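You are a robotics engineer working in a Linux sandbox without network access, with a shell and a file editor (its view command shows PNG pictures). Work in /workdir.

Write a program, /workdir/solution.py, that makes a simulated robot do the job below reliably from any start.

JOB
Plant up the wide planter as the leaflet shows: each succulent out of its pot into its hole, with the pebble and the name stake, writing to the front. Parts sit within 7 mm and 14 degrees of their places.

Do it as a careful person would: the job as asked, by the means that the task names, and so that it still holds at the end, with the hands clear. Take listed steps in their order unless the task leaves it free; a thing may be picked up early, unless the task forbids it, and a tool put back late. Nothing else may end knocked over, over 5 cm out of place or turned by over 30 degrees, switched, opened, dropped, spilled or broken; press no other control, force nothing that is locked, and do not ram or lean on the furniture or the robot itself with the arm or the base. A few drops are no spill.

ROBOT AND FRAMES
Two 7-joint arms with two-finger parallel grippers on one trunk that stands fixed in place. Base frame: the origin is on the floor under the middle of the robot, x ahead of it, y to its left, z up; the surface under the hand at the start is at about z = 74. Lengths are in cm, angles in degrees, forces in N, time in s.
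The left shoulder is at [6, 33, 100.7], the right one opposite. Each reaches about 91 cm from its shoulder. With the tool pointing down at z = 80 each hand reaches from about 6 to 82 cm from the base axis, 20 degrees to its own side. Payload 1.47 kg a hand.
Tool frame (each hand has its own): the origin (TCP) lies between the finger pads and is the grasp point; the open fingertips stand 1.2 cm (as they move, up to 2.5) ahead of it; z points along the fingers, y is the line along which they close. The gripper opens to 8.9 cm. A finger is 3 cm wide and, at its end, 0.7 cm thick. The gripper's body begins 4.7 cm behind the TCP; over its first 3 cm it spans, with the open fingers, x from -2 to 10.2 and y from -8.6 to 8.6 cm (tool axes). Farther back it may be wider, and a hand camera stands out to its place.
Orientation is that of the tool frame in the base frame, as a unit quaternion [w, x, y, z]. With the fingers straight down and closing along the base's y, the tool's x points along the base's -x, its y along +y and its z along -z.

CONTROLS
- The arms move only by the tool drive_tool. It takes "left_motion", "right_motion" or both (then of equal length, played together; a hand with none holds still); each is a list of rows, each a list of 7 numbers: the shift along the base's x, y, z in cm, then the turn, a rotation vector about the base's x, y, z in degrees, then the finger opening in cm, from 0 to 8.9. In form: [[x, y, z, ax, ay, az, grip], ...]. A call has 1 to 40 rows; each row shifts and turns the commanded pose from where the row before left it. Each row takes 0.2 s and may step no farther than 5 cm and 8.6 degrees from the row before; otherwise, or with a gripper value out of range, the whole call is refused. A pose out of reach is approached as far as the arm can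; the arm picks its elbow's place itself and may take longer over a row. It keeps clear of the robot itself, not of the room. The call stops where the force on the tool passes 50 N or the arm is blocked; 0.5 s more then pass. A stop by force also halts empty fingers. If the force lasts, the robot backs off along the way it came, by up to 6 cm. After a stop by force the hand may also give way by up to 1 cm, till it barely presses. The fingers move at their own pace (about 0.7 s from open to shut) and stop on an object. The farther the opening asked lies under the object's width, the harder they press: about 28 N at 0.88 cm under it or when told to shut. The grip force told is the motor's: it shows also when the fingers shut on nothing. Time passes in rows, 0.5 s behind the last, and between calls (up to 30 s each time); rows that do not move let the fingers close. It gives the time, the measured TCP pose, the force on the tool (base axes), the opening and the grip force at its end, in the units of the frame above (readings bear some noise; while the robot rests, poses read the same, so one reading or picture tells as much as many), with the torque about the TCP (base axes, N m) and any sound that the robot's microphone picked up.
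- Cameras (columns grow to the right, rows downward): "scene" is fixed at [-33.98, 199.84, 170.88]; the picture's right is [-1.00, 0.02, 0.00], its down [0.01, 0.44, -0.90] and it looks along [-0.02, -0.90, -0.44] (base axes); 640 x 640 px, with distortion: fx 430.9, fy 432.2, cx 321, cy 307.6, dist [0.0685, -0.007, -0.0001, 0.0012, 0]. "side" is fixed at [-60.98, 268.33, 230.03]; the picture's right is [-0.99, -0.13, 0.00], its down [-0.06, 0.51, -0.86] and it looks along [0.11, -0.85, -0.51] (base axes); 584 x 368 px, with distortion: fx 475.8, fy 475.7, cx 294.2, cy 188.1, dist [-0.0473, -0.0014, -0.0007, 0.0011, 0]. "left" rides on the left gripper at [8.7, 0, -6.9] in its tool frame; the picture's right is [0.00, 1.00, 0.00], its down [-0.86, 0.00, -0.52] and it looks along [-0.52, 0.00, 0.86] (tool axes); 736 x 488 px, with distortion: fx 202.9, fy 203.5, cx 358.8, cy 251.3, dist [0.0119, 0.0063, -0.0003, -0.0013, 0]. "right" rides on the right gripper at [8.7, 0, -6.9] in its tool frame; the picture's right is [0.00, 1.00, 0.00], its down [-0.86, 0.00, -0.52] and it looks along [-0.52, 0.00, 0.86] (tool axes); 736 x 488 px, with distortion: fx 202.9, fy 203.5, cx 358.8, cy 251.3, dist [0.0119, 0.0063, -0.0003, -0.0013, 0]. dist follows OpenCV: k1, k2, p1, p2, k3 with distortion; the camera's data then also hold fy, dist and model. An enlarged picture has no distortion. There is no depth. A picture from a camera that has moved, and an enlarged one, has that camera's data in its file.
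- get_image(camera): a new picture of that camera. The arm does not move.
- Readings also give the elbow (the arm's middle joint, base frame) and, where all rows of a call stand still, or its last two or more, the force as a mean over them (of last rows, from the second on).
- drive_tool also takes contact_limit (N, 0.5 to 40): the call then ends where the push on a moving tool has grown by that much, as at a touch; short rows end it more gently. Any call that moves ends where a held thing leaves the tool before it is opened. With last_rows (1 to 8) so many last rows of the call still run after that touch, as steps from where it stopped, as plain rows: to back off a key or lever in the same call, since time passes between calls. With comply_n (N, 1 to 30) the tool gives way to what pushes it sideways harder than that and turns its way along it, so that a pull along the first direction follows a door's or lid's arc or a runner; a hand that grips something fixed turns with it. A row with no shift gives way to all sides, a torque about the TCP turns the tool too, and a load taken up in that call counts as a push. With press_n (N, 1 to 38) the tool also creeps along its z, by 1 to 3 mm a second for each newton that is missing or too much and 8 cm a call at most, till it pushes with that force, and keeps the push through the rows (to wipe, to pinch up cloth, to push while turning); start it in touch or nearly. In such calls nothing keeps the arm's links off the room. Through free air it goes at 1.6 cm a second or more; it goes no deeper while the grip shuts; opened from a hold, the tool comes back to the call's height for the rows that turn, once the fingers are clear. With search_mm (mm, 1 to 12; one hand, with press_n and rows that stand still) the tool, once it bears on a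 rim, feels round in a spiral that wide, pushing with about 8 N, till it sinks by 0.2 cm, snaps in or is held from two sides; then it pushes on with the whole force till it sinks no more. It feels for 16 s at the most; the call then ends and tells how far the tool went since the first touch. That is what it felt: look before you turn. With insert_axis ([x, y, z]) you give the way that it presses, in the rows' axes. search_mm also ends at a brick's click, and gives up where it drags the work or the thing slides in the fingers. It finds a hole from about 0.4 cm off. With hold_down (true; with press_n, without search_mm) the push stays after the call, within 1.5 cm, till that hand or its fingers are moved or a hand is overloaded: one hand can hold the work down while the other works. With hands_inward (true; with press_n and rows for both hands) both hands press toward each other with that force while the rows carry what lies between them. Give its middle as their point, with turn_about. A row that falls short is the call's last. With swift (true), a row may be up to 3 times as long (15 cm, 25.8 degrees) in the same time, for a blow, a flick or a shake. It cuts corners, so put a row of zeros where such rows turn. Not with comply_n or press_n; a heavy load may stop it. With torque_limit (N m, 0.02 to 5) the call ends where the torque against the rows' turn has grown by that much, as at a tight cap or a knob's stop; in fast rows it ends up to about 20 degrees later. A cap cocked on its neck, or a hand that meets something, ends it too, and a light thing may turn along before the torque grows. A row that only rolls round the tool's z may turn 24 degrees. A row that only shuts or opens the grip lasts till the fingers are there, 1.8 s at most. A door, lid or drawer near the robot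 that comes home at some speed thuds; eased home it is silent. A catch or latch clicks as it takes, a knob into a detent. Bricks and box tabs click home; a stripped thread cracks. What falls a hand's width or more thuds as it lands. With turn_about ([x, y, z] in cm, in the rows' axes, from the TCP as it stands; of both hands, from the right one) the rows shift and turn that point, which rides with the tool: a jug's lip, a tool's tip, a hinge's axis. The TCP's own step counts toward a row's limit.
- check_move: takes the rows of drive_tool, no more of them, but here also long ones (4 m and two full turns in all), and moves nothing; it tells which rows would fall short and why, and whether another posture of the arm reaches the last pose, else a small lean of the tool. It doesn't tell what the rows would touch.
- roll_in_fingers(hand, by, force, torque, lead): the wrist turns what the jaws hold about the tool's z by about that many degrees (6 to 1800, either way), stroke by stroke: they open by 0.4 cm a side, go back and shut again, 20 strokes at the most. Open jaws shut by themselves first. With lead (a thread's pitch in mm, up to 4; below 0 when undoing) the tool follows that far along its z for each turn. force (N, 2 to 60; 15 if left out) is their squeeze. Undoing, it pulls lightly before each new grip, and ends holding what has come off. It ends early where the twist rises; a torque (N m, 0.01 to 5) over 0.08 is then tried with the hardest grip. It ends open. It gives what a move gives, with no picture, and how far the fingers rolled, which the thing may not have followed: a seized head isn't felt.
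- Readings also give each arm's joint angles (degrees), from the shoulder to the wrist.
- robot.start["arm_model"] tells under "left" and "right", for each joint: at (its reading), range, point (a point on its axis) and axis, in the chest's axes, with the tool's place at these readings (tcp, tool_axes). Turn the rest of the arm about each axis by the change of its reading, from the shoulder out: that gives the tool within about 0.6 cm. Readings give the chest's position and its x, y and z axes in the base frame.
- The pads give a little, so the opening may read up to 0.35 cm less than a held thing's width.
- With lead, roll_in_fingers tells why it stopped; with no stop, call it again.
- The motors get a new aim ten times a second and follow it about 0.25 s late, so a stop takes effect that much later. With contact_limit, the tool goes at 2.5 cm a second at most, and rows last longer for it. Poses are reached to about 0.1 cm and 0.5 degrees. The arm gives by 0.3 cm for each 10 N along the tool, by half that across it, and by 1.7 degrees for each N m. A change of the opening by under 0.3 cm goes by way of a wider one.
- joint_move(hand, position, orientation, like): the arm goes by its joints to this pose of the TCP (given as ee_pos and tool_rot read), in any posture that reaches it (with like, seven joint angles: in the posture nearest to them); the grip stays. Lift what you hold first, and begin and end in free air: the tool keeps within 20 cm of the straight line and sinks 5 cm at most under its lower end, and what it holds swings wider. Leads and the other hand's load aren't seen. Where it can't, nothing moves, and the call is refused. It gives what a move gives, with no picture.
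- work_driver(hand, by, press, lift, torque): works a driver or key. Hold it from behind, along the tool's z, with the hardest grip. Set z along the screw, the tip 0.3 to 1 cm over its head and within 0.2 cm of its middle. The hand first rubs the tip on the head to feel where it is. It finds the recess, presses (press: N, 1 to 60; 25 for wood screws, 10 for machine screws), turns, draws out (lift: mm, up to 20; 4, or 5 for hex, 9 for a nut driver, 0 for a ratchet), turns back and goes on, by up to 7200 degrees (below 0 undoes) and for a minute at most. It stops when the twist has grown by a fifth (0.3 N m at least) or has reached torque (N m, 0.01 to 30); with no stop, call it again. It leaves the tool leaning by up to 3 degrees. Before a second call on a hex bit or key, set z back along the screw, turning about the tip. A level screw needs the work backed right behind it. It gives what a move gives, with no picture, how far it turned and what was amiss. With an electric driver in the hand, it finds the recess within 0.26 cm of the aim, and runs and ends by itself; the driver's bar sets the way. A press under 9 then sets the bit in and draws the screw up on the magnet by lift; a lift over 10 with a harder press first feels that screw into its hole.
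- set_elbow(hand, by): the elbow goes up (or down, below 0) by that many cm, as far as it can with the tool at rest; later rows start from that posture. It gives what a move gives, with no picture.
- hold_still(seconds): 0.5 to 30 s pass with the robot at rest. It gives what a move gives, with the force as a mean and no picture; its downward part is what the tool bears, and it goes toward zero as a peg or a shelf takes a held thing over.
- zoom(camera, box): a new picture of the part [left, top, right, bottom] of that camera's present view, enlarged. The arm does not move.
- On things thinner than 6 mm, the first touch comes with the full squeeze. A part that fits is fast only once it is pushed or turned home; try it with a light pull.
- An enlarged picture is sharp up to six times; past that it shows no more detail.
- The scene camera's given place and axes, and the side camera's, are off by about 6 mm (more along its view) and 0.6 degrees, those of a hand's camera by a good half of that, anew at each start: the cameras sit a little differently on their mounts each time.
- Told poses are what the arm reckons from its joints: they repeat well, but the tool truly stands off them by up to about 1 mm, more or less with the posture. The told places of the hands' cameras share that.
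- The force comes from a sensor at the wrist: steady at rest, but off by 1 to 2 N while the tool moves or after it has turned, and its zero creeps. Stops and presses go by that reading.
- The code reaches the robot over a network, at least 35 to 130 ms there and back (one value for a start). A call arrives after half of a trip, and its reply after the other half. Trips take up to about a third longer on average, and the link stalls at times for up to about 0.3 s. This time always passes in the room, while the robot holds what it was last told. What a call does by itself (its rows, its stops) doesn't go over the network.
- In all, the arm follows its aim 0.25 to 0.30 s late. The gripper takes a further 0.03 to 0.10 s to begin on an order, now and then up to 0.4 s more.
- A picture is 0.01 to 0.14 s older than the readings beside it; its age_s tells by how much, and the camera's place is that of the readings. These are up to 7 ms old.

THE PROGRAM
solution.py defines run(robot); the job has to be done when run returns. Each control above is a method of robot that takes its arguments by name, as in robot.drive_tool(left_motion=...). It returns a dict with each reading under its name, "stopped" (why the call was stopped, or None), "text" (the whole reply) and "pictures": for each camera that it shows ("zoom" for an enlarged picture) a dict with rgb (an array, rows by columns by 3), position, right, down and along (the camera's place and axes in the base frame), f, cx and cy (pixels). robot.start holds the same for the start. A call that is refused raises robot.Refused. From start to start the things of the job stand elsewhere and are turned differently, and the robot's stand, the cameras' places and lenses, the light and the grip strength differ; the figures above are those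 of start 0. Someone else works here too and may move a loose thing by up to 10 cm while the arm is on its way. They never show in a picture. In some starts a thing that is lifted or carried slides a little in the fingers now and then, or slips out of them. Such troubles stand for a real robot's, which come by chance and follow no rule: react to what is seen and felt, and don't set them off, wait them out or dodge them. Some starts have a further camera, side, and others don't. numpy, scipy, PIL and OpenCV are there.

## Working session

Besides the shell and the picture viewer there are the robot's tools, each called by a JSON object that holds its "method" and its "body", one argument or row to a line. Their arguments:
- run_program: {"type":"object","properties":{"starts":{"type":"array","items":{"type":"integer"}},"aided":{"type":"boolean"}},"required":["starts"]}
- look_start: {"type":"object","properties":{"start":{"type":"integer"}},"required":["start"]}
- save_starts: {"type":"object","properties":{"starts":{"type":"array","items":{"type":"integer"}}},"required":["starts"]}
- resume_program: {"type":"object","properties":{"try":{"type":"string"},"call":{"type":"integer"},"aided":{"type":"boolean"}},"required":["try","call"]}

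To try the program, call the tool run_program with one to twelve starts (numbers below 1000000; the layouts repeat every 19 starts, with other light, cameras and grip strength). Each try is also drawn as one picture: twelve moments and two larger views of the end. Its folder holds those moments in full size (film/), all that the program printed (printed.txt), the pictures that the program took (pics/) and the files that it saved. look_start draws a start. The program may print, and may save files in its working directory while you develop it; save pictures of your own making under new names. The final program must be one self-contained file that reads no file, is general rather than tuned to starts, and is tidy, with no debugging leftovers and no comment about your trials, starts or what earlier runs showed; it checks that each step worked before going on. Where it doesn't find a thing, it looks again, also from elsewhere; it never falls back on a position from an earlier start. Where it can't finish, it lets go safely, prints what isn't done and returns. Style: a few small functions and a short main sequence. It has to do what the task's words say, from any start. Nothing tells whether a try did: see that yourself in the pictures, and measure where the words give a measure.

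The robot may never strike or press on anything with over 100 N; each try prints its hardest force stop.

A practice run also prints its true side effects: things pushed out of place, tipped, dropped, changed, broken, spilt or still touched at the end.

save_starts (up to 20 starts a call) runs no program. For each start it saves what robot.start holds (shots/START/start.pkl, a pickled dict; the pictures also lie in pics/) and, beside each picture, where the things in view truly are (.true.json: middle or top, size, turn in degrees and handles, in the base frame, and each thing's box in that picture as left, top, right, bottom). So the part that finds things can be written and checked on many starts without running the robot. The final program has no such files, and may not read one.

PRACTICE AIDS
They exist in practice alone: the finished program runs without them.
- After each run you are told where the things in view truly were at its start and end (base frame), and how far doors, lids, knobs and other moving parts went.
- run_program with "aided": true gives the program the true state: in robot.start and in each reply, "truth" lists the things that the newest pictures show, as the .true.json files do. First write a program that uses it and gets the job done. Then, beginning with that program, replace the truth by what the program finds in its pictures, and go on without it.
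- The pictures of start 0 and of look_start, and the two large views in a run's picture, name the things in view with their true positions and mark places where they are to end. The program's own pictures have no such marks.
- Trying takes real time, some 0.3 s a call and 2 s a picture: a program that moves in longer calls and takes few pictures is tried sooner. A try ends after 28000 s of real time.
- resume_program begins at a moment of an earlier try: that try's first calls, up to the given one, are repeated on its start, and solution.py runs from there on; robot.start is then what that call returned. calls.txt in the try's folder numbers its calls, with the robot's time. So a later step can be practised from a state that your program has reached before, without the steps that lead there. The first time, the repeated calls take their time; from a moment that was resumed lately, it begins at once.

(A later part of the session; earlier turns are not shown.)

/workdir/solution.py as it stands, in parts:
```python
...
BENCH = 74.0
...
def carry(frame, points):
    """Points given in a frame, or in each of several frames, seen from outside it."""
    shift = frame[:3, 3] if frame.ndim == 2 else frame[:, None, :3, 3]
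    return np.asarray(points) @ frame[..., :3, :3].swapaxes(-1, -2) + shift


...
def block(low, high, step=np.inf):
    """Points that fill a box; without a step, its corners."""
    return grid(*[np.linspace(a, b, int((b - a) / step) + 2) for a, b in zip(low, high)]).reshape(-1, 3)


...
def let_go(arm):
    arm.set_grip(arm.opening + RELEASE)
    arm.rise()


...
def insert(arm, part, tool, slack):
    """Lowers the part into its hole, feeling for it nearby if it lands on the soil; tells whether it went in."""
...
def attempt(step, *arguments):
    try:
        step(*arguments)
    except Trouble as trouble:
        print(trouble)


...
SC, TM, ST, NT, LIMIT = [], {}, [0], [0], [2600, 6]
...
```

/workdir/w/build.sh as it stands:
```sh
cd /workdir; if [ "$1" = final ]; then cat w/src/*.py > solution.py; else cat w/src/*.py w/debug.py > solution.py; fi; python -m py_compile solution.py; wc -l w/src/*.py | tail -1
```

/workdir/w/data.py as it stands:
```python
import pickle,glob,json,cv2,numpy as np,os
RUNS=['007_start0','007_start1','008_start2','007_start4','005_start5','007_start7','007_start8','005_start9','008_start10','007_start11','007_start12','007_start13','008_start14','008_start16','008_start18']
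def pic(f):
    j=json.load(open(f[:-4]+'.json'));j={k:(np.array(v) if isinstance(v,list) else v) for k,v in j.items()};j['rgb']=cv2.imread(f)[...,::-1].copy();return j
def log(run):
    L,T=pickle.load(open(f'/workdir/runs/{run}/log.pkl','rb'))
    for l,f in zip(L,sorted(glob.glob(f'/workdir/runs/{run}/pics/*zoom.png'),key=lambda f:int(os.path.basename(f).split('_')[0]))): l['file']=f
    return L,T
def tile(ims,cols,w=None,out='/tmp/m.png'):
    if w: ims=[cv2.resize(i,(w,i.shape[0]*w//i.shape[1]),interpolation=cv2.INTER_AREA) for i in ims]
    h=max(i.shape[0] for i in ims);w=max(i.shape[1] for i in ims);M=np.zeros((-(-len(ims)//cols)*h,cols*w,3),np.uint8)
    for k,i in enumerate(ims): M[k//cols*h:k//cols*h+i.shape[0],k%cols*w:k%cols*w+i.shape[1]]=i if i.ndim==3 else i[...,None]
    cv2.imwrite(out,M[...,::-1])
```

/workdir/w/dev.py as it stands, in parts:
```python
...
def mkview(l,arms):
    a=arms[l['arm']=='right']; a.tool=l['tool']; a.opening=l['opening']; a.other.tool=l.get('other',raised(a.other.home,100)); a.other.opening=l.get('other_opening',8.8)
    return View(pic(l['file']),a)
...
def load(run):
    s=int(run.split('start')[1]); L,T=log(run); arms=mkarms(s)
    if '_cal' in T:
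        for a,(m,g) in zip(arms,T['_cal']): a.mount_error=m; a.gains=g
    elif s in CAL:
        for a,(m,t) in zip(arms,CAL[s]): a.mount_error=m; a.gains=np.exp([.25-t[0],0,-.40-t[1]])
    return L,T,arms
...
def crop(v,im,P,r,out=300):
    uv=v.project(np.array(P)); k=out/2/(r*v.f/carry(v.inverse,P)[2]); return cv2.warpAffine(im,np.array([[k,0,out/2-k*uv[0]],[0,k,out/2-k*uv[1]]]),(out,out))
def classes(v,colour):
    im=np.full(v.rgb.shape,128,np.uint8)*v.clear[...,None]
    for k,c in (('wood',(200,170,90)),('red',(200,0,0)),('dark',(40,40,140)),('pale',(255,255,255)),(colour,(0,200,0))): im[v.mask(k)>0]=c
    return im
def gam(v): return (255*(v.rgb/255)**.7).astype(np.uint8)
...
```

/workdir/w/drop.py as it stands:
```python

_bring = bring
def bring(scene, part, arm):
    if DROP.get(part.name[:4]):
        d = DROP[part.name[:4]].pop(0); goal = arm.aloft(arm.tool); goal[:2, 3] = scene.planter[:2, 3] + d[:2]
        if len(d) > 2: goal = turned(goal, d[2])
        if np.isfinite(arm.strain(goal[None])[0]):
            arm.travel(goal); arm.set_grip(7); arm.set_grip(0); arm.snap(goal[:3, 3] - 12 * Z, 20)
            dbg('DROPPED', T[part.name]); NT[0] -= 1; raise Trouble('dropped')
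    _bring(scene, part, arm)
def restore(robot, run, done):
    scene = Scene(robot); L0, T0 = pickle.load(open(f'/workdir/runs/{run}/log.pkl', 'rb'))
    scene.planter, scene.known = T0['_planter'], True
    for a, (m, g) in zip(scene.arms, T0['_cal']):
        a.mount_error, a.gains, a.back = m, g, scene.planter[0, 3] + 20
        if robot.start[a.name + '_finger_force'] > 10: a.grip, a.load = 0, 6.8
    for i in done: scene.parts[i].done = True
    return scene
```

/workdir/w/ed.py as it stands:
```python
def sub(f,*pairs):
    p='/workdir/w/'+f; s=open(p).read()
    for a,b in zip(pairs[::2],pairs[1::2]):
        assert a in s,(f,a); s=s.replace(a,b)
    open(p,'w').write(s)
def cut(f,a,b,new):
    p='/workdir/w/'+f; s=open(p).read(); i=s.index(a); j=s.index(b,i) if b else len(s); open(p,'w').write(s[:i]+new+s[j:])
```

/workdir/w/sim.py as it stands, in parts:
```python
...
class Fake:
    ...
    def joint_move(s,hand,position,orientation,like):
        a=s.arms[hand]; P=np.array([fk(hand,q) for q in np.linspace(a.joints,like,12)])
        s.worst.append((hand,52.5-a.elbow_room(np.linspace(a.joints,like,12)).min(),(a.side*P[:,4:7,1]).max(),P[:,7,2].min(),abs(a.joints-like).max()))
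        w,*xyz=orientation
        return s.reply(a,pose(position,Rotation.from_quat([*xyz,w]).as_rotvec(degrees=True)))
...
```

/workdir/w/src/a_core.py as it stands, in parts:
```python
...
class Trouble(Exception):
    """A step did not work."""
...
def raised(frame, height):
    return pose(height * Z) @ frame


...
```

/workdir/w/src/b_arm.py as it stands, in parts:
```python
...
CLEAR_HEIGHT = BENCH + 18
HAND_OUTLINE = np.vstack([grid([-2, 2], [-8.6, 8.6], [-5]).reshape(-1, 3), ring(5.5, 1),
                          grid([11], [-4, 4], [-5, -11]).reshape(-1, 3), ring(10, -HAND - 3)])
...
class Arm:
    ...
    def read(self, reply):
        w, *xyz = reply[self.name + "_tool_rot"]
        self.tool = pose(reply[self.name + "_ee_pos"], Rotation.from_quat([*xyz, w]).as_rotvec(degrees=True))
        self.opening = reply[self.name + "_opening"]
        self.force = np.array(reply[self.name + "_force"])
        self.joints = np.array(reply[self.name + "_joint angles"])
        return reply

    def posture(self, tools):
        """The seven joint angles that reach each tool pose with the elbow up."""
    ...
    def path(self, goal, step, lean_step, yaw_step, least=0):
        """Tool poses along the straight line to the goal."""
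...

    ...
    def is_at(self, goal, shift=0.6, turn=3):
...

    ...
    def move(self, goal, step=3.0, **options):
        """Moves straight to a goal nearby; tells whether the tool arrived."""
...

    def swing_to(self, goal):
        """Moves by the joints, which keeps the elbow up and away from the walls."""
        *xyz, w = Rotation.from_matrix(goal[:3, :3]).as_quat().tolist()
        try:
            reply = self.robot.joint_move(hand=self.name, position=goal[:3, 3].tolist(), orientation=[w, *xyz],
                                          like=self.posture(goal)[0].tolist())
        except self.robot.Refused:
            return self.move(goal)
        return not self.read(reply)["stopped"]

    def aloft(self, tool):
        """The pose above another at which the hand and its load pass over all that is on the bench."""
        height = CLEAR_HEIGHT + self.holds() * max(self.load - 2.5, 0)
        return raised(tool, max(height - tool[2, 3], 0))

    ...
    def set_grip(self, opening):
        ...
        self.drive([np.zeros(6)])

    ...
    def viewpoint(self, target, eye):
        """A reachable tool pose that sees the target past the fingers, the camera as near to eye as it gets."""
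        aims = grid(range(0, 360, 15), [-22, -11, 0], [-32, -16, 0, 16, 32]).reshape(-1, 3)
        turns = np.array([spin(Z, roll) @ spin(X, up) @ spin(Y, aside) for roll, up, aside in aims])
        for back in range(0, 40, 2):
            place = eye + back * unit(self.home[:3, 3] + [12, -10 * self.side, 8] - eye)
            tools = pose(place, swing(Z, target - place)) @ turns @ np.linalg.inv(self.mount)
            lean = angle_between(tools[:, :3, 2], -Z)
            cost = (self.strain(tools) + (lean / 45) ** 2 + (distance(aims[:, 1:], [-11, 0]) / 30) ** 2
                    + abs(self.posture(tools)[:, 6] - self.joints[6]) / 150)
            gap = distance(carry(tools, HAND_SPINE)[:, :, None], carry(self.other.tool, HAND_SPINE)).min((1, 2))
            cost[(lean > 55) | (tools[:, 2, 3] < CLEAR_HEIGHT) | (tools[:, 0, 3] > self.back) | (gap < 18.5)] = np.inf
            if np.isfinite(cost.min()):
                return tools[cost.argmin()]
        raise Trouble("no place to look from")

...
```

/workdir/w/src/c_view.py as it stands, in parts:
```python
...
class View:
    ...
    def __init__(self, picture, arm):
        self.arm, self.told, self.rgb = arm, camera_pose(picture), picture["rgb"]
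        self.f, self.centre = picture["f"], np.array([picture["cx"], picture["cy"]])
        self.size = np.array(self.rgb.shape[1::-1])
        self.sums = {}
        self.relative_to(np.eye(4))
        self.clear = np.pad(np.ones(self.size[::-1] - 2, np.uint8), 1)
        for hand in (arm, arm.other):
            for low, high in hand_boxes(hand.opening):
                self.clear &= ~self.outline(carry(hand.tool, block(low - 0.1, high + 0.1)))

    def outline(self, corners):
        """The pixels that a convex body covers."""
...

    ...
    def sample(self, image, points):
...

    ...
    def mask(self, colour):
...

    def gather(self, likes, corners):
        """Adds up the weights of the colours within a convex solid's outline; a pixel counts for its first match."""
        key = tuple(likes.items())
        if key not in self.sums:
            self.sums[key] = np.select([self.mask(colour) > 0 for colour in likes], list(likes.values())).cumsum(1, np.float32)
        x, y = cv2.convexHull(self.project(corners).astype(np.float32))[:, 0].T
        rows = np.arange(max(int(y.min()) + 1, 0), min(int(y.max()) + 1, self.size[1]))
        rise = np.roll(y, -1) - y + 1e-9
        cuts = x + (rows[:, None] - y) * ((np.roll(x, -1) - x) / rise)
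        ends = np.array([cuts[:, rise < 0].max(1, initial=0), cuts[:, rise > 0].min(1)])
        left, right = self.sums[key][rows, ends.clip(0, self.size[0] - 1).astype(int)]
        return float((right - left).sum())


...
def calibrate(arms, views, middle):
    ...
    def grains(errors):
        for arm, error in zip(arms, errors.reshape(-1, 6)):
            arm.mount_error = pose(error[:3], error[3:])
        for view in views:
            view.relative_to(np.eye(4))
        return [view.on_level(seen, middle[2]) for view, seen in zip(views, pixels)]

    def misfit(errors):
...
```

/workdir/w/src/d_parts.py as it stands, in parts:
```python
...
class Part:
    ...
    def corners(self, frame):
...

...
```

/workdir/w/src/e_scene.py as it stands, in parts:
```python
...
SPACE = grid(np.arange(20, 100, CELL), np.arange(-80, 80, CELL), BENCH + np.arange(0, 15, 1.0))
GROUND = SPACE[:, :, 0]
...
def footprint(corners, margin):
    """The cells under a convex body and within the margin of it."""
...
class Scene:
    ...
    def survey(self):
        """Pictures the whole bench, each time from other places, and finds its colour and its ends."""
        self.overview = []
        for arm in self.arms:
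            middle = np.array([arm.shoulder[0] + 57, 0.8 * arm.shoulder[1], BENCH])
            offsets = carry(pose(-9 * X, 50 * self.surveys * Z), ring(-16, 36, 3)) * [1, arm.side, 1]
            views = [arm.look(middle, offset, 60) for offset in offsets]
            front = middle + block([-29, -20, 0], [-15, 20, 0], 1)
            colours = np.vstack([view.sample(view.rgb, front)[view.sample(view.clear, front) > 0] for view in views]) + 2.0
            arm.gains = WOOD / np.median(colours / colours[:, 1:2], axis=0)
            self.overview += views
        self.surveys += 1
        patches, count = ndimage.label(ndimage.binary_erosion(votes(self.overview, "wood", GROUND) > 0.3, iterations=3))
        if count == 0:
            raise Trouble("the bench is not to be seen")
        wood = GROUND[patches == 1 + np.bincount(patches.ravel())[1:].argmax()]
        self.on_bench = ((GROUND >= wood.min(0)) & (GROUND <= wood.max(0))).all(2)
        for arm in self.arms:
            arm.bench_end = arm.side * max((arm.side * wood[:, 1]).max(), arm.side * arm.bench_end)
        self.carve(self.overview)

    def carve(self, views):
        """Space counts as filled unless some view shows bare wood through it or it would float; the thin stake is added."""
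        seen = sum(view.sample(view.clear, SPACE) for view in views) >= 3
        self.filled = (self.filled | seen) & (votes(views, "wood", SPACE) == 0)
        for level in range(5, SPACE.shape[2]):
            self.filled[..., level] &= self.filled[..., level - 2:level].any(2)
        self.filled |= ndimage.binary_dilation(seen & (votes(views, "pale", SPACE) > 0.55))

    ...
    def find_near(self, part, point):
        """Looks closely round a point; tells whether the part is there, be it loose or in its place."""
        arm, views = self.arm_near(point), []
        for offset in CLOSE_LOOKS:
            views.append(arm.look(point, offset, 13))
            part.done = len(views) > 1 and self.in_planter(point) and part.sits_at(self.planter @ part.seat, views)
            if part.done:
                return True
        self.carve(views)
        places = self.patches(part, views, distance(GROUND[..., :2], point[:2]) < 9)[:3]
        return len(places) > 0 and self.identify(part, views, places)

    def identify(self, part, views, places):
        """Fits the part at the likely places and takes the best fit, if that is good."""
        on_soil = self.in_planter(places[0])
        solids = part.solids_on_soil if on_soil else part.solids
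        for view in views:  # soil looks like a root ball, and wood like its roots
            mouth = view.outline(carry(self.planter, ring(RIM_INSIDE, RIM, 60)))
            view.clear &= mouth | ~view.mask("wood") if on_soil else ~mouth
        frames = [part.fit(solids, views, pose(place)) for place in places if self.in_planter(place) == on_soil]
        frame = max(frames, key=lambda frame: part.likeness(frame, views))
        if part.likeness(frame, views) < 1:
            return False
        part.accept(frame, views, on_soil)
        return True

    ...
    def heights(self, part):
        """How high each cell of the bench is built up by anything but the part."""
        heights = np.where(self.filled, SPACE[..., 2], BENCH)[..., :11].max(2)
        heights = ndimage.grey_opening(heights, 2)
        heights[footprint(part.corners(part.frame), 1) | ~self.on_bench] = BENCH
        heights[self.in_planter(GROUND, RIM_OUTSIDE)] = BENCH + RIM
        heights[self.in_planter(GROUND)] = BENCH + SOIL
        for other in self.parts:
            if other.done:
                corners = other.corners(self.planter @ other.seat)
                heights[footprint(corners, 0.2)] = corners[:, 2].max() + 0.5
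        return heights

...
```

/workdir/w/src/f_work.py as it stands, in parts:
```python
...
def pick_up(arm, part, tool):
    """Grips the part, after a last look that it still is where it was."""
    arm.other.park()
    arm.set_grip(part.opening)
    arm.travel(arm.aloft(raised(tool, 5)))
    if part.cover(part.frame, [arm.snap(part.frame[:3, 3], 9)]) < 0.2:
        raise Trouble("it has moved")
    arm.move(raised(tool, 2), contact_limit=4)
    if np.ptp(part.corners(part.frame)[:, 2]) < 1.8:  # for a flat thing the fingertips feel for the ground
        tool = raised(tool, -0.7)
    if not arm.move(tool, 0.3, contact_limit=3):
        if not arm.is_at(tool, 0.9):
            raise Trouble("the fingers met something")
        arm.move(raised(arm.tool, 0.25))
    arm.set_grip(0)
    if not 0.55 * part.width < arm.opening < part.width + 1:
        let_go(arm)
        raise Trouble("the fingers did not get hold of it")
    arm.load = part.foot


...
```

```bash
cd /workdir/w; python - <<'E'
from ed import *
sub('src/c_view.py','''    def gather(self''','''    def hide_backdrop(self):
        """Leaves out the pale areas that are too large to be a part: the leaflet, the walls and the floor."""
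        pale = cv2.dilate(cv2.medianBlur(self.mask("pale"), 5), np.ones((9, 9), np.uint8))
        labels = ndimage.label(pale)[0]
        self.clear &= ~(pale & (np.bincount(labels.ravel()) > 0.08 * self.f ** 2)[labels])

    def gather(self''')
sub('src/e_scene.py','''        self.carve(self.overview)
''','''        self.carve(self.overview)
''','''        seen = sum(view.sample(view.clear, SPACE) for view in views) >= 3
''','''        for view in views:
            view.hide_backdrop()
        seen = sum(view.sample(view.clear, SPACE) for view in views) >= 3
''')
cut('src/f_work.py','    if np.ptp(part.corners','    arm.set_grip(0)','''    flat = np.ptp(part.corners(part.frame)[:, 2]) < 1.8  # then the fingertips feel for the ground
    if not arm.move(raised(tool, -0.7 * flat), 0.3, contact_limit=3):
        if not arm.is_at(tool, 0.8):
            raise Trouble("the fingers met something")
        arm.move(raised(arm.tool, 0.25))
''')
cut('src/b_arm.py','    def swing_to','    def aloft','''    def swing_to(self, goal, split=True):
        """Moves by the joints, which keeps the elbow up and away from the walls; failing that, in parts or straight."""
        *xyz, w = Rotation.from_matrix(goal[:3, :3]).as_quat().tolist()
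        try:
            reply = self.robot.joint_move(hand=self.name, position=goal[:3, 3].tolist(), orientation=[w, *xyz],
                                          like=self.posture(goal)[0].tolist())
        except self.robot.Refused:
            return all(self.swing_to(tool, False) for tool in self.path(goal, 8, 30, 90, 1)[1:]) if split else self.move(goal)
        return not self.read(reply)["stopped"]

''')
E
cat > t2.py <<'E'
from dev import *
L,T,arms=load('024_start5'); ims=[]
for l in L[45:49]+L[0:6:2]+L[60:61]:
    v=mkview(l,arms); v.hide_backdrop(); ims+=[gam(v),classes(v,'pale')]
tile(ims,4,368)
E
python t2.py
```

```text
(no output)
```

View /tmp/m.png

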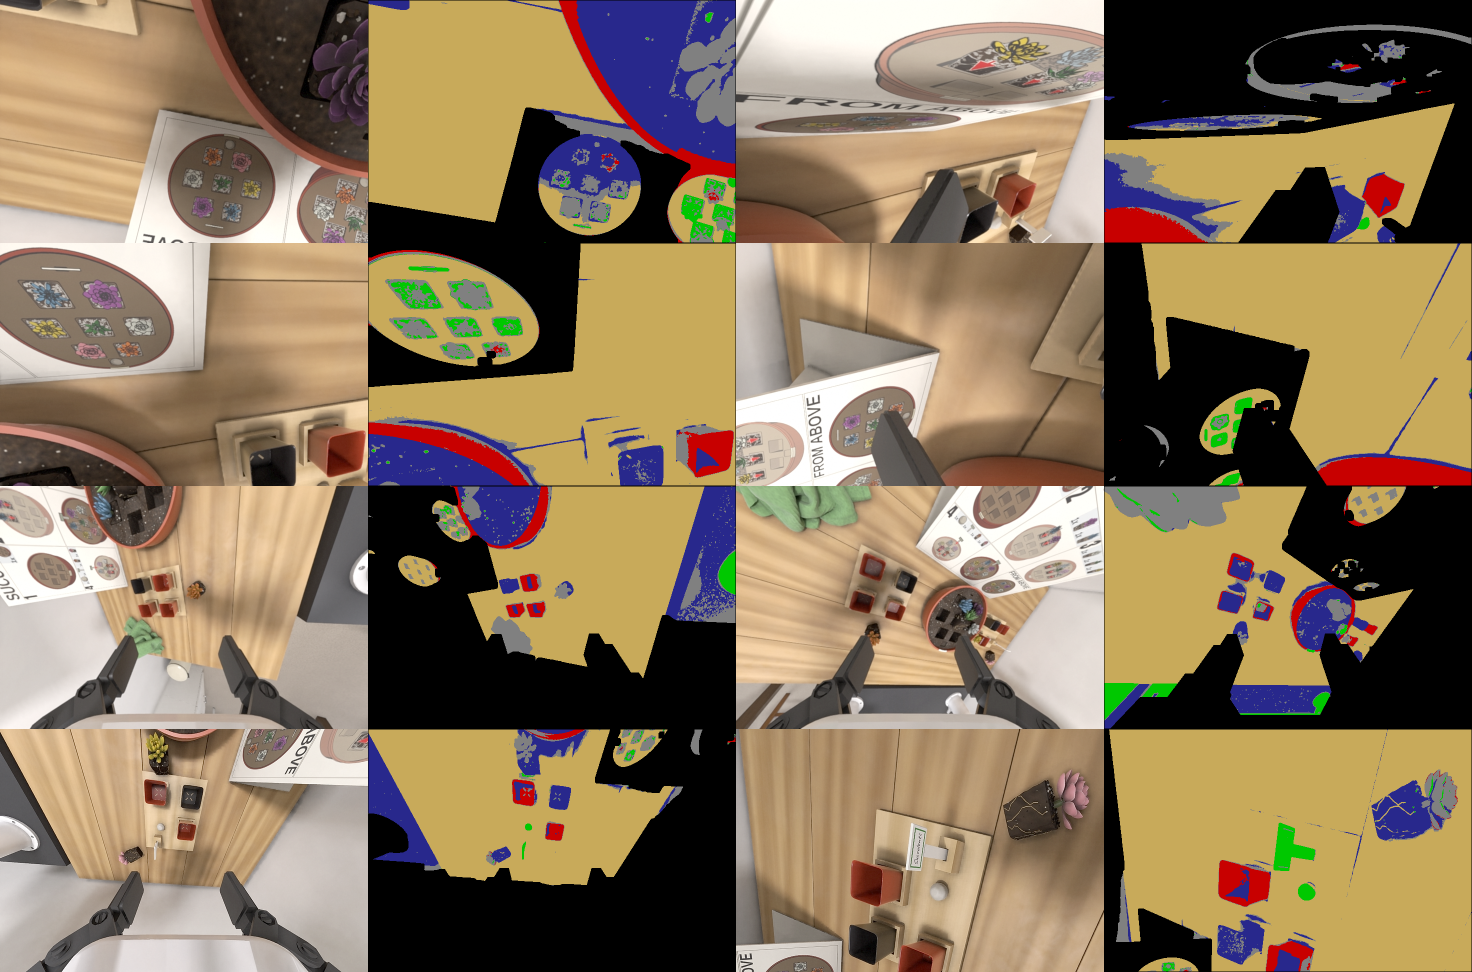

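```bash
cd /workdir/w; python - <<'E'
from ed import *
sub('src/c_view.py','''    def hide_backdrop(self):''','''    def hide(self, pixels):
        self.clear, self.sums = self.clear & ~pixels, {}

    def hide_backdrop(self):''','self.clear &= ~(pale & (np.bincount(labels.ravel()) > 0.08 * self.f ** 2)[labels])','self.hide(pale & (np.bincount(labels.ravel()) > 0.08 * self.f ** 2)[labels])',
'self.clear &= ~self.outline(carry(hand.tool, block(low - 0.1, high + 0.1)))','self.hide(self.outline(carry(hand.tool, block(low - 0.1, high + 0.1))))')
sub('src/e_scene.py','''        for view in views:
            view.hide_backdrop()
        seen =''','''        seen =''',
'''        self.carve(self.overview)
''','''        for view in self.overview:
            view.hide_backdrop()
        self.carve(self.overview)
''','''        self.carve(views)
        places''','''        for view in views:
            view.hide_backdrop()
        self.carve(views)
        places''','view.clear &= mouth | ~view.mask("wood") if on_soil else ~mouth','view.hide(view.mask("wood") & ~mouth if on_soil else mouth)',
'''        heights[footprint(part.corners''','''        heights[(heights == BENCH + 10) & (GROUND[..., 0] > self.arms[0].back)] = BENCH + 30  # the leaflet
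        heights[footprint(part.corners''')
sub('src/b_arm.py','''            cost[(lean > 55) | (tools[:, 2, 3] < CLEAR_HEIGHT) | (tools[:, 0, 3] > self.back) | (gap < 18.5)] = np.inf
''','''            too_far = carry(tools, HAND_OUTLINE[:-12])[..., 0].max(1) > self.back + 2
            cost[(lean > 55) | (tools[:, 2, 3] < CLEAR_HEIGHT) | too_far | (gap < 18.5)] = np.inf
''')
E
grep -n "" ../runs/024_start5/calls.txt | sed -n '1,3p;$p'; cat > exp2.py <<'E'

DROP = {'name': [(-22, -20, [0, -60, 0]), (-3, -3)], 'rive': [(-16, -14)], 'copp': [(-2, 3)]}
LIMIT[:] = 1300, 6
def _run(robot):
    scene = restore(robot, '019_start5', range(5)); l, r = scene.arms
    scene.survey()
    d = DROP['name']; DROP['name'] = []
    attempt(install, scene, scene.parts[5])
    for part in scene.parts[6:8]:
        attempt(install, scene, part)
E
cd ..; sh w/build.sh; cat w/drop.py w/exp2.py >> solution.py
```

```text
1:1 4.3 s joint_move
2:2 8.4 s joint_move
3:3 10.0 s joint_move
472:472 910.3 s drive_tool
 1076 total
```

```bash
cd /workdir; cat > w/exp2.py <<'E'

DROP = {'name': [(-17, -30, [0, -20, 0]), None, (-17, -22, [0, 50, 0])], 'rive': [(-16, -14)], 'copp': [(-2, 3)]}
LIMIT[:] = 1300, 6
def _run(robot):
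    scene = restore(robot, '019_start5', range(3)); l, r = scene.arms
    let_go(r)
    scene.survey()
    for part in scene.parts[5:7]:
        attempt(install, scene, part)
E
python - <<'E'
import sys; sys.path.insert(0,'w')
from ed import *
sub('drop.py',"""    if DROP.get(part.name[:4]):
        d = DROP[part.name[:4]].pop(0); goal""","""    d = DROP.get(part.name[:4]) and DROP[part.name[:4]].pop(0)
    if d:
        goal""")
E
sh w/build.sh; cat w/drop.py w/exp2.py >> solution.py
```

```text
 1076 total
```

{"method": "resume_program", "body": {
  "try": "019_start5",
  "call": 166,
  "aided": true
}}

```text
start 5: the program ran to its end; ended at 580 s after 150 calls; force stops 0; side effects: none; picture: runs/025_start5/film.png
truly, at the start (base frame, cm): white ghost plant middle [63.8, 41.4, 79.4], turned -88.0 degrees; coppertone sedum middle [45.2, 35.2, 78.2], turned -56.0 degrees; purple aeonium middle [71.3, 40.3, 78.2], turned 112.0 degrees; dwarf aloe middle [49.9, 22.5, 76.2], turned -107.0 degrees; pink echeveria middle [44.5, -36.7, 76.2], turned 30.0 degrees; blue chalk senecio middle [61.3, -37.0, 78.5], turned -104.0 degrees; golden sedum middle [55.6, -7.5, 78.6], turned 98.0 degrees; name stake middle [55.2, -29.5, 79.7], turned -90.0 degrees; river pebble middle [55.9, -24.4, 76.0], turned 167.0 degrees; dwarf aloe nursery pot middle [55.3, 31.9, 77.8], turned -88.0 degrees; golden sedum nursery pot middle [55.0, -14.5, 77.8], turned -90.0 degrees; wide planter middle [59.5, 8.5, 77.9], turned -90.0 degrees; purple aeonium nursery pot middle [54.9, 40.9, 77.8], turned -88.0 degrees; three-pot board middle [59.5, -21.5, 75.7], turned -90.0 degrees; pink echeveria nursery pot middle [64.0, -14.5, 77.8], turned -90.0 degrees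; blue chalk senecio nursery pot middle [64.0, -23.5, 77.8], turned -90.0 degrees
truly, at the end (base frame, cm): white ghost plant middle [58.9, 1.2, 80.4], turned 2.0 degrees; coppertone sedum middle [45.2, 35.2, 78.2], turned -56.0 degrees; purple aeonium middle [65.6, 4.9, 80.4], turned 87.0 degrees; dwarf aloe middle [35.8, 9.8, 76.2], turned -120.0 degrees; pink echeveria middle [44.5, -36.7, 76.2], turned 30.0 degrees; blue chalk senecio middle [65.8, 12.1, 80.7], turned 0.0 degrees; golden sedum middle [55.6, -7.5, 78.6], turned 98.0 degrees; name stake middle [69.6, 8.6, 82.4], turned -90.0 degrees; river pebble middle [48.7, 8.5, 81.3], turned 8.0 degrees; wide planter middle [59.2, 8.6, 77.9], turned -90.0 degrees; dwarf aloe nursery pot middle [55.3, 31.9, 77.8], turned -88.0 degrees; coppertone sedum nursery pot middle [64.2, 32.2, 77.8], turned -88.0 degrees; planting leaflet middle [84.4, 11.3, 87.3], turned -91.0 degrees; four-pot board middle [59.6, 36.5, 75.1], turned -88.0 degrees; golden sedum nursery pot middle [55.0, -14.5, 77.8], turned -90.0 degrees; purple aeonium nursery pot middle [54.9, 40.9, 77.8], turned -88.0 degrees
river pebble: the fingers met something
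river pebble: the fingers met something
river pebble: dropped
```

```bash
cd /workdir; cat runs/025*/dbg.txt | sed -e 's/  */ /g; s/\[ /[/g; s/ \]/]/g' | cut -c1-200; cat runs/025*/printed.txt | tail -5
```

```text
6 survey ends [np.float64(78.0), np.float64(-52.5)] [array([0.99, 1. , 0.96]), array([1.01, 1. , 0.95])]
 like -0.0 like 2.2 like 2.210 writing 0.0428
10 NAME S [55.4 -29.5 83.3] err [-0.02 -0.07 -0.04] tilt 3/3 yaw -0 1.8
10 grasp right [55. -29.5 84.3 -0.8 -26.7 0. 179.8] [1.72]
 cover 0.90 11 gripped 4.39
11 goal [69.8 8.4 87. 0.1 -30. 0. 179.9] [1.35]
12 rim 0.92
12 stop drive_tool 3 [69.83, 8.44, 87.0] d): touch 
12 insert True [0.02 0. -0.02] [0. -0.2 0.3]
14 seated name s True [-0.54 0.03 0.03] [0.86 0.58] [77.6, 87.2]
14 writing 0.0113
 like 2.1 like 2.118 RIVER [55.8 -24.4 76.] err [-0.05 -0.04 0.02] tilt 0/0 yaw 13 1.8
18 grasp right [55.8 -24.4 77.8 0. 0. -0. 150.] [0.]
 cover 0.95 19 stop drive_tool 3 [55.84, -24.48, 79.08] ): touch 
19 PRINT river pebble: the fingers met something
 like 2.1 like 2.123 RIVER [55.8 -24.5 76.] err [-0.06 -0.05 0.03] tilt 0/0 yaw 13 1.8
23 grasp right [55.8 -24.5 77.8 -0. 0. 0. 195.] [0.]
 cover 0.94 24 stop drive_tool 3 [55.89, -24.45, 79.02] ): touch 
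24 PRINT river pebble: the fingers met something
 like 2.2 like 2.228 RIVER [55.8 -24.4 76.] err [-0.05 -0.04 0.01] tilt 0/0 yaw 13 1.8
28 grasp right [55.8 -24.4 77.8 -0. 0. 0. 225.] [0.05]
 cover 0.95 29 gripped 2.39
29 gripped 0.0
30 DROPPED {'name': 'river pebble', 'centre': [38.7, -0.5, 75.2], 'size': [2.4, 2.4, 2.2], 'yaw': -155.0, 'tilt': 81, 'foot_top_z': [73.4, 77.0]}
30 PRINT river pebble: dropped
 like 3.1 like 3.134 RIVER [38.6 -0.4 75.5] err [-0.1 0.05 0.26] tilt 0/81 yaw -25 1.8
34 grasp left [38.6 -0.4 77.2 0. -0. 0. 30.] [0.]
 cover 0.92 35 gripped 2.31
35 goal [48.9 8.5 83. 0. 0.2 -0. 194.9] [1.24]
36 rim 0.90
36 stop drive_tool 3 [49.04, 8.54, 83.95] : touch 
36 insert False [-0.03 -0.02 1.49] [2.1 0.3 -0.3]
36 goal [48.9 8.5 83. 0. 0.2 -0. 194.9] [1.24]
37 rim 0.90
37 stop drive_tool 4 [49.0, 8.54, 84.22] : touch 
37 stop drive_tool 3 [49.0, 8.49, 84.12] : touch 
37 insert False [-0.25 0.07 1.64] [0.1 -0.2 0.]
37 goal [48.9 8.5 83. 0. 0.2 -0. 194.9] [1.24]
38 rim 0.92
38 stop drive_tool 3 [49.03, 8.5, 83.39] : touch 
38 insert True [0.11 -0.03 0.4] [3. -0.2 -1.1]
40 seated river True [-0.04 -0.04 0.42] [0.93] [79.5, 83.1]
40 real 259 cpu 26 {'drive_tool': (32, array([49., 392.])), 'joint_move': (54, array([84., 124.])), 'zoom': (40, array([49., 0.])), 'drive_toolc': (22, array([53., 65.]))}
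40 elbow {'drive_tool': (np.float64(-51.4), 30, array([22., -30., -2., 154., 13., 41., -130.])), 'q3': 14.2, 'joint_move': (np.float64(-52.0), 0, array([32., -30., -1., 155., -1., 24., -1.]))}
river pebble: the fingers met something
river pebble: the fingers met something
river pebble: dropped
```

```bash
cd /workdir/w; cat > t2.py <<'E'
from dev import *
L,T,arms=load('025_start5'); ims=[]
for l in L[14:19]+L[30:35]+L[38:40]:
    v=mkview(l,arms); ims+=[crop(v,gam(v),l['T']['river pebble']['centre'],2.5,280)]
tile(ims,5)
E
python t2.py
```

```text
(no output)
```

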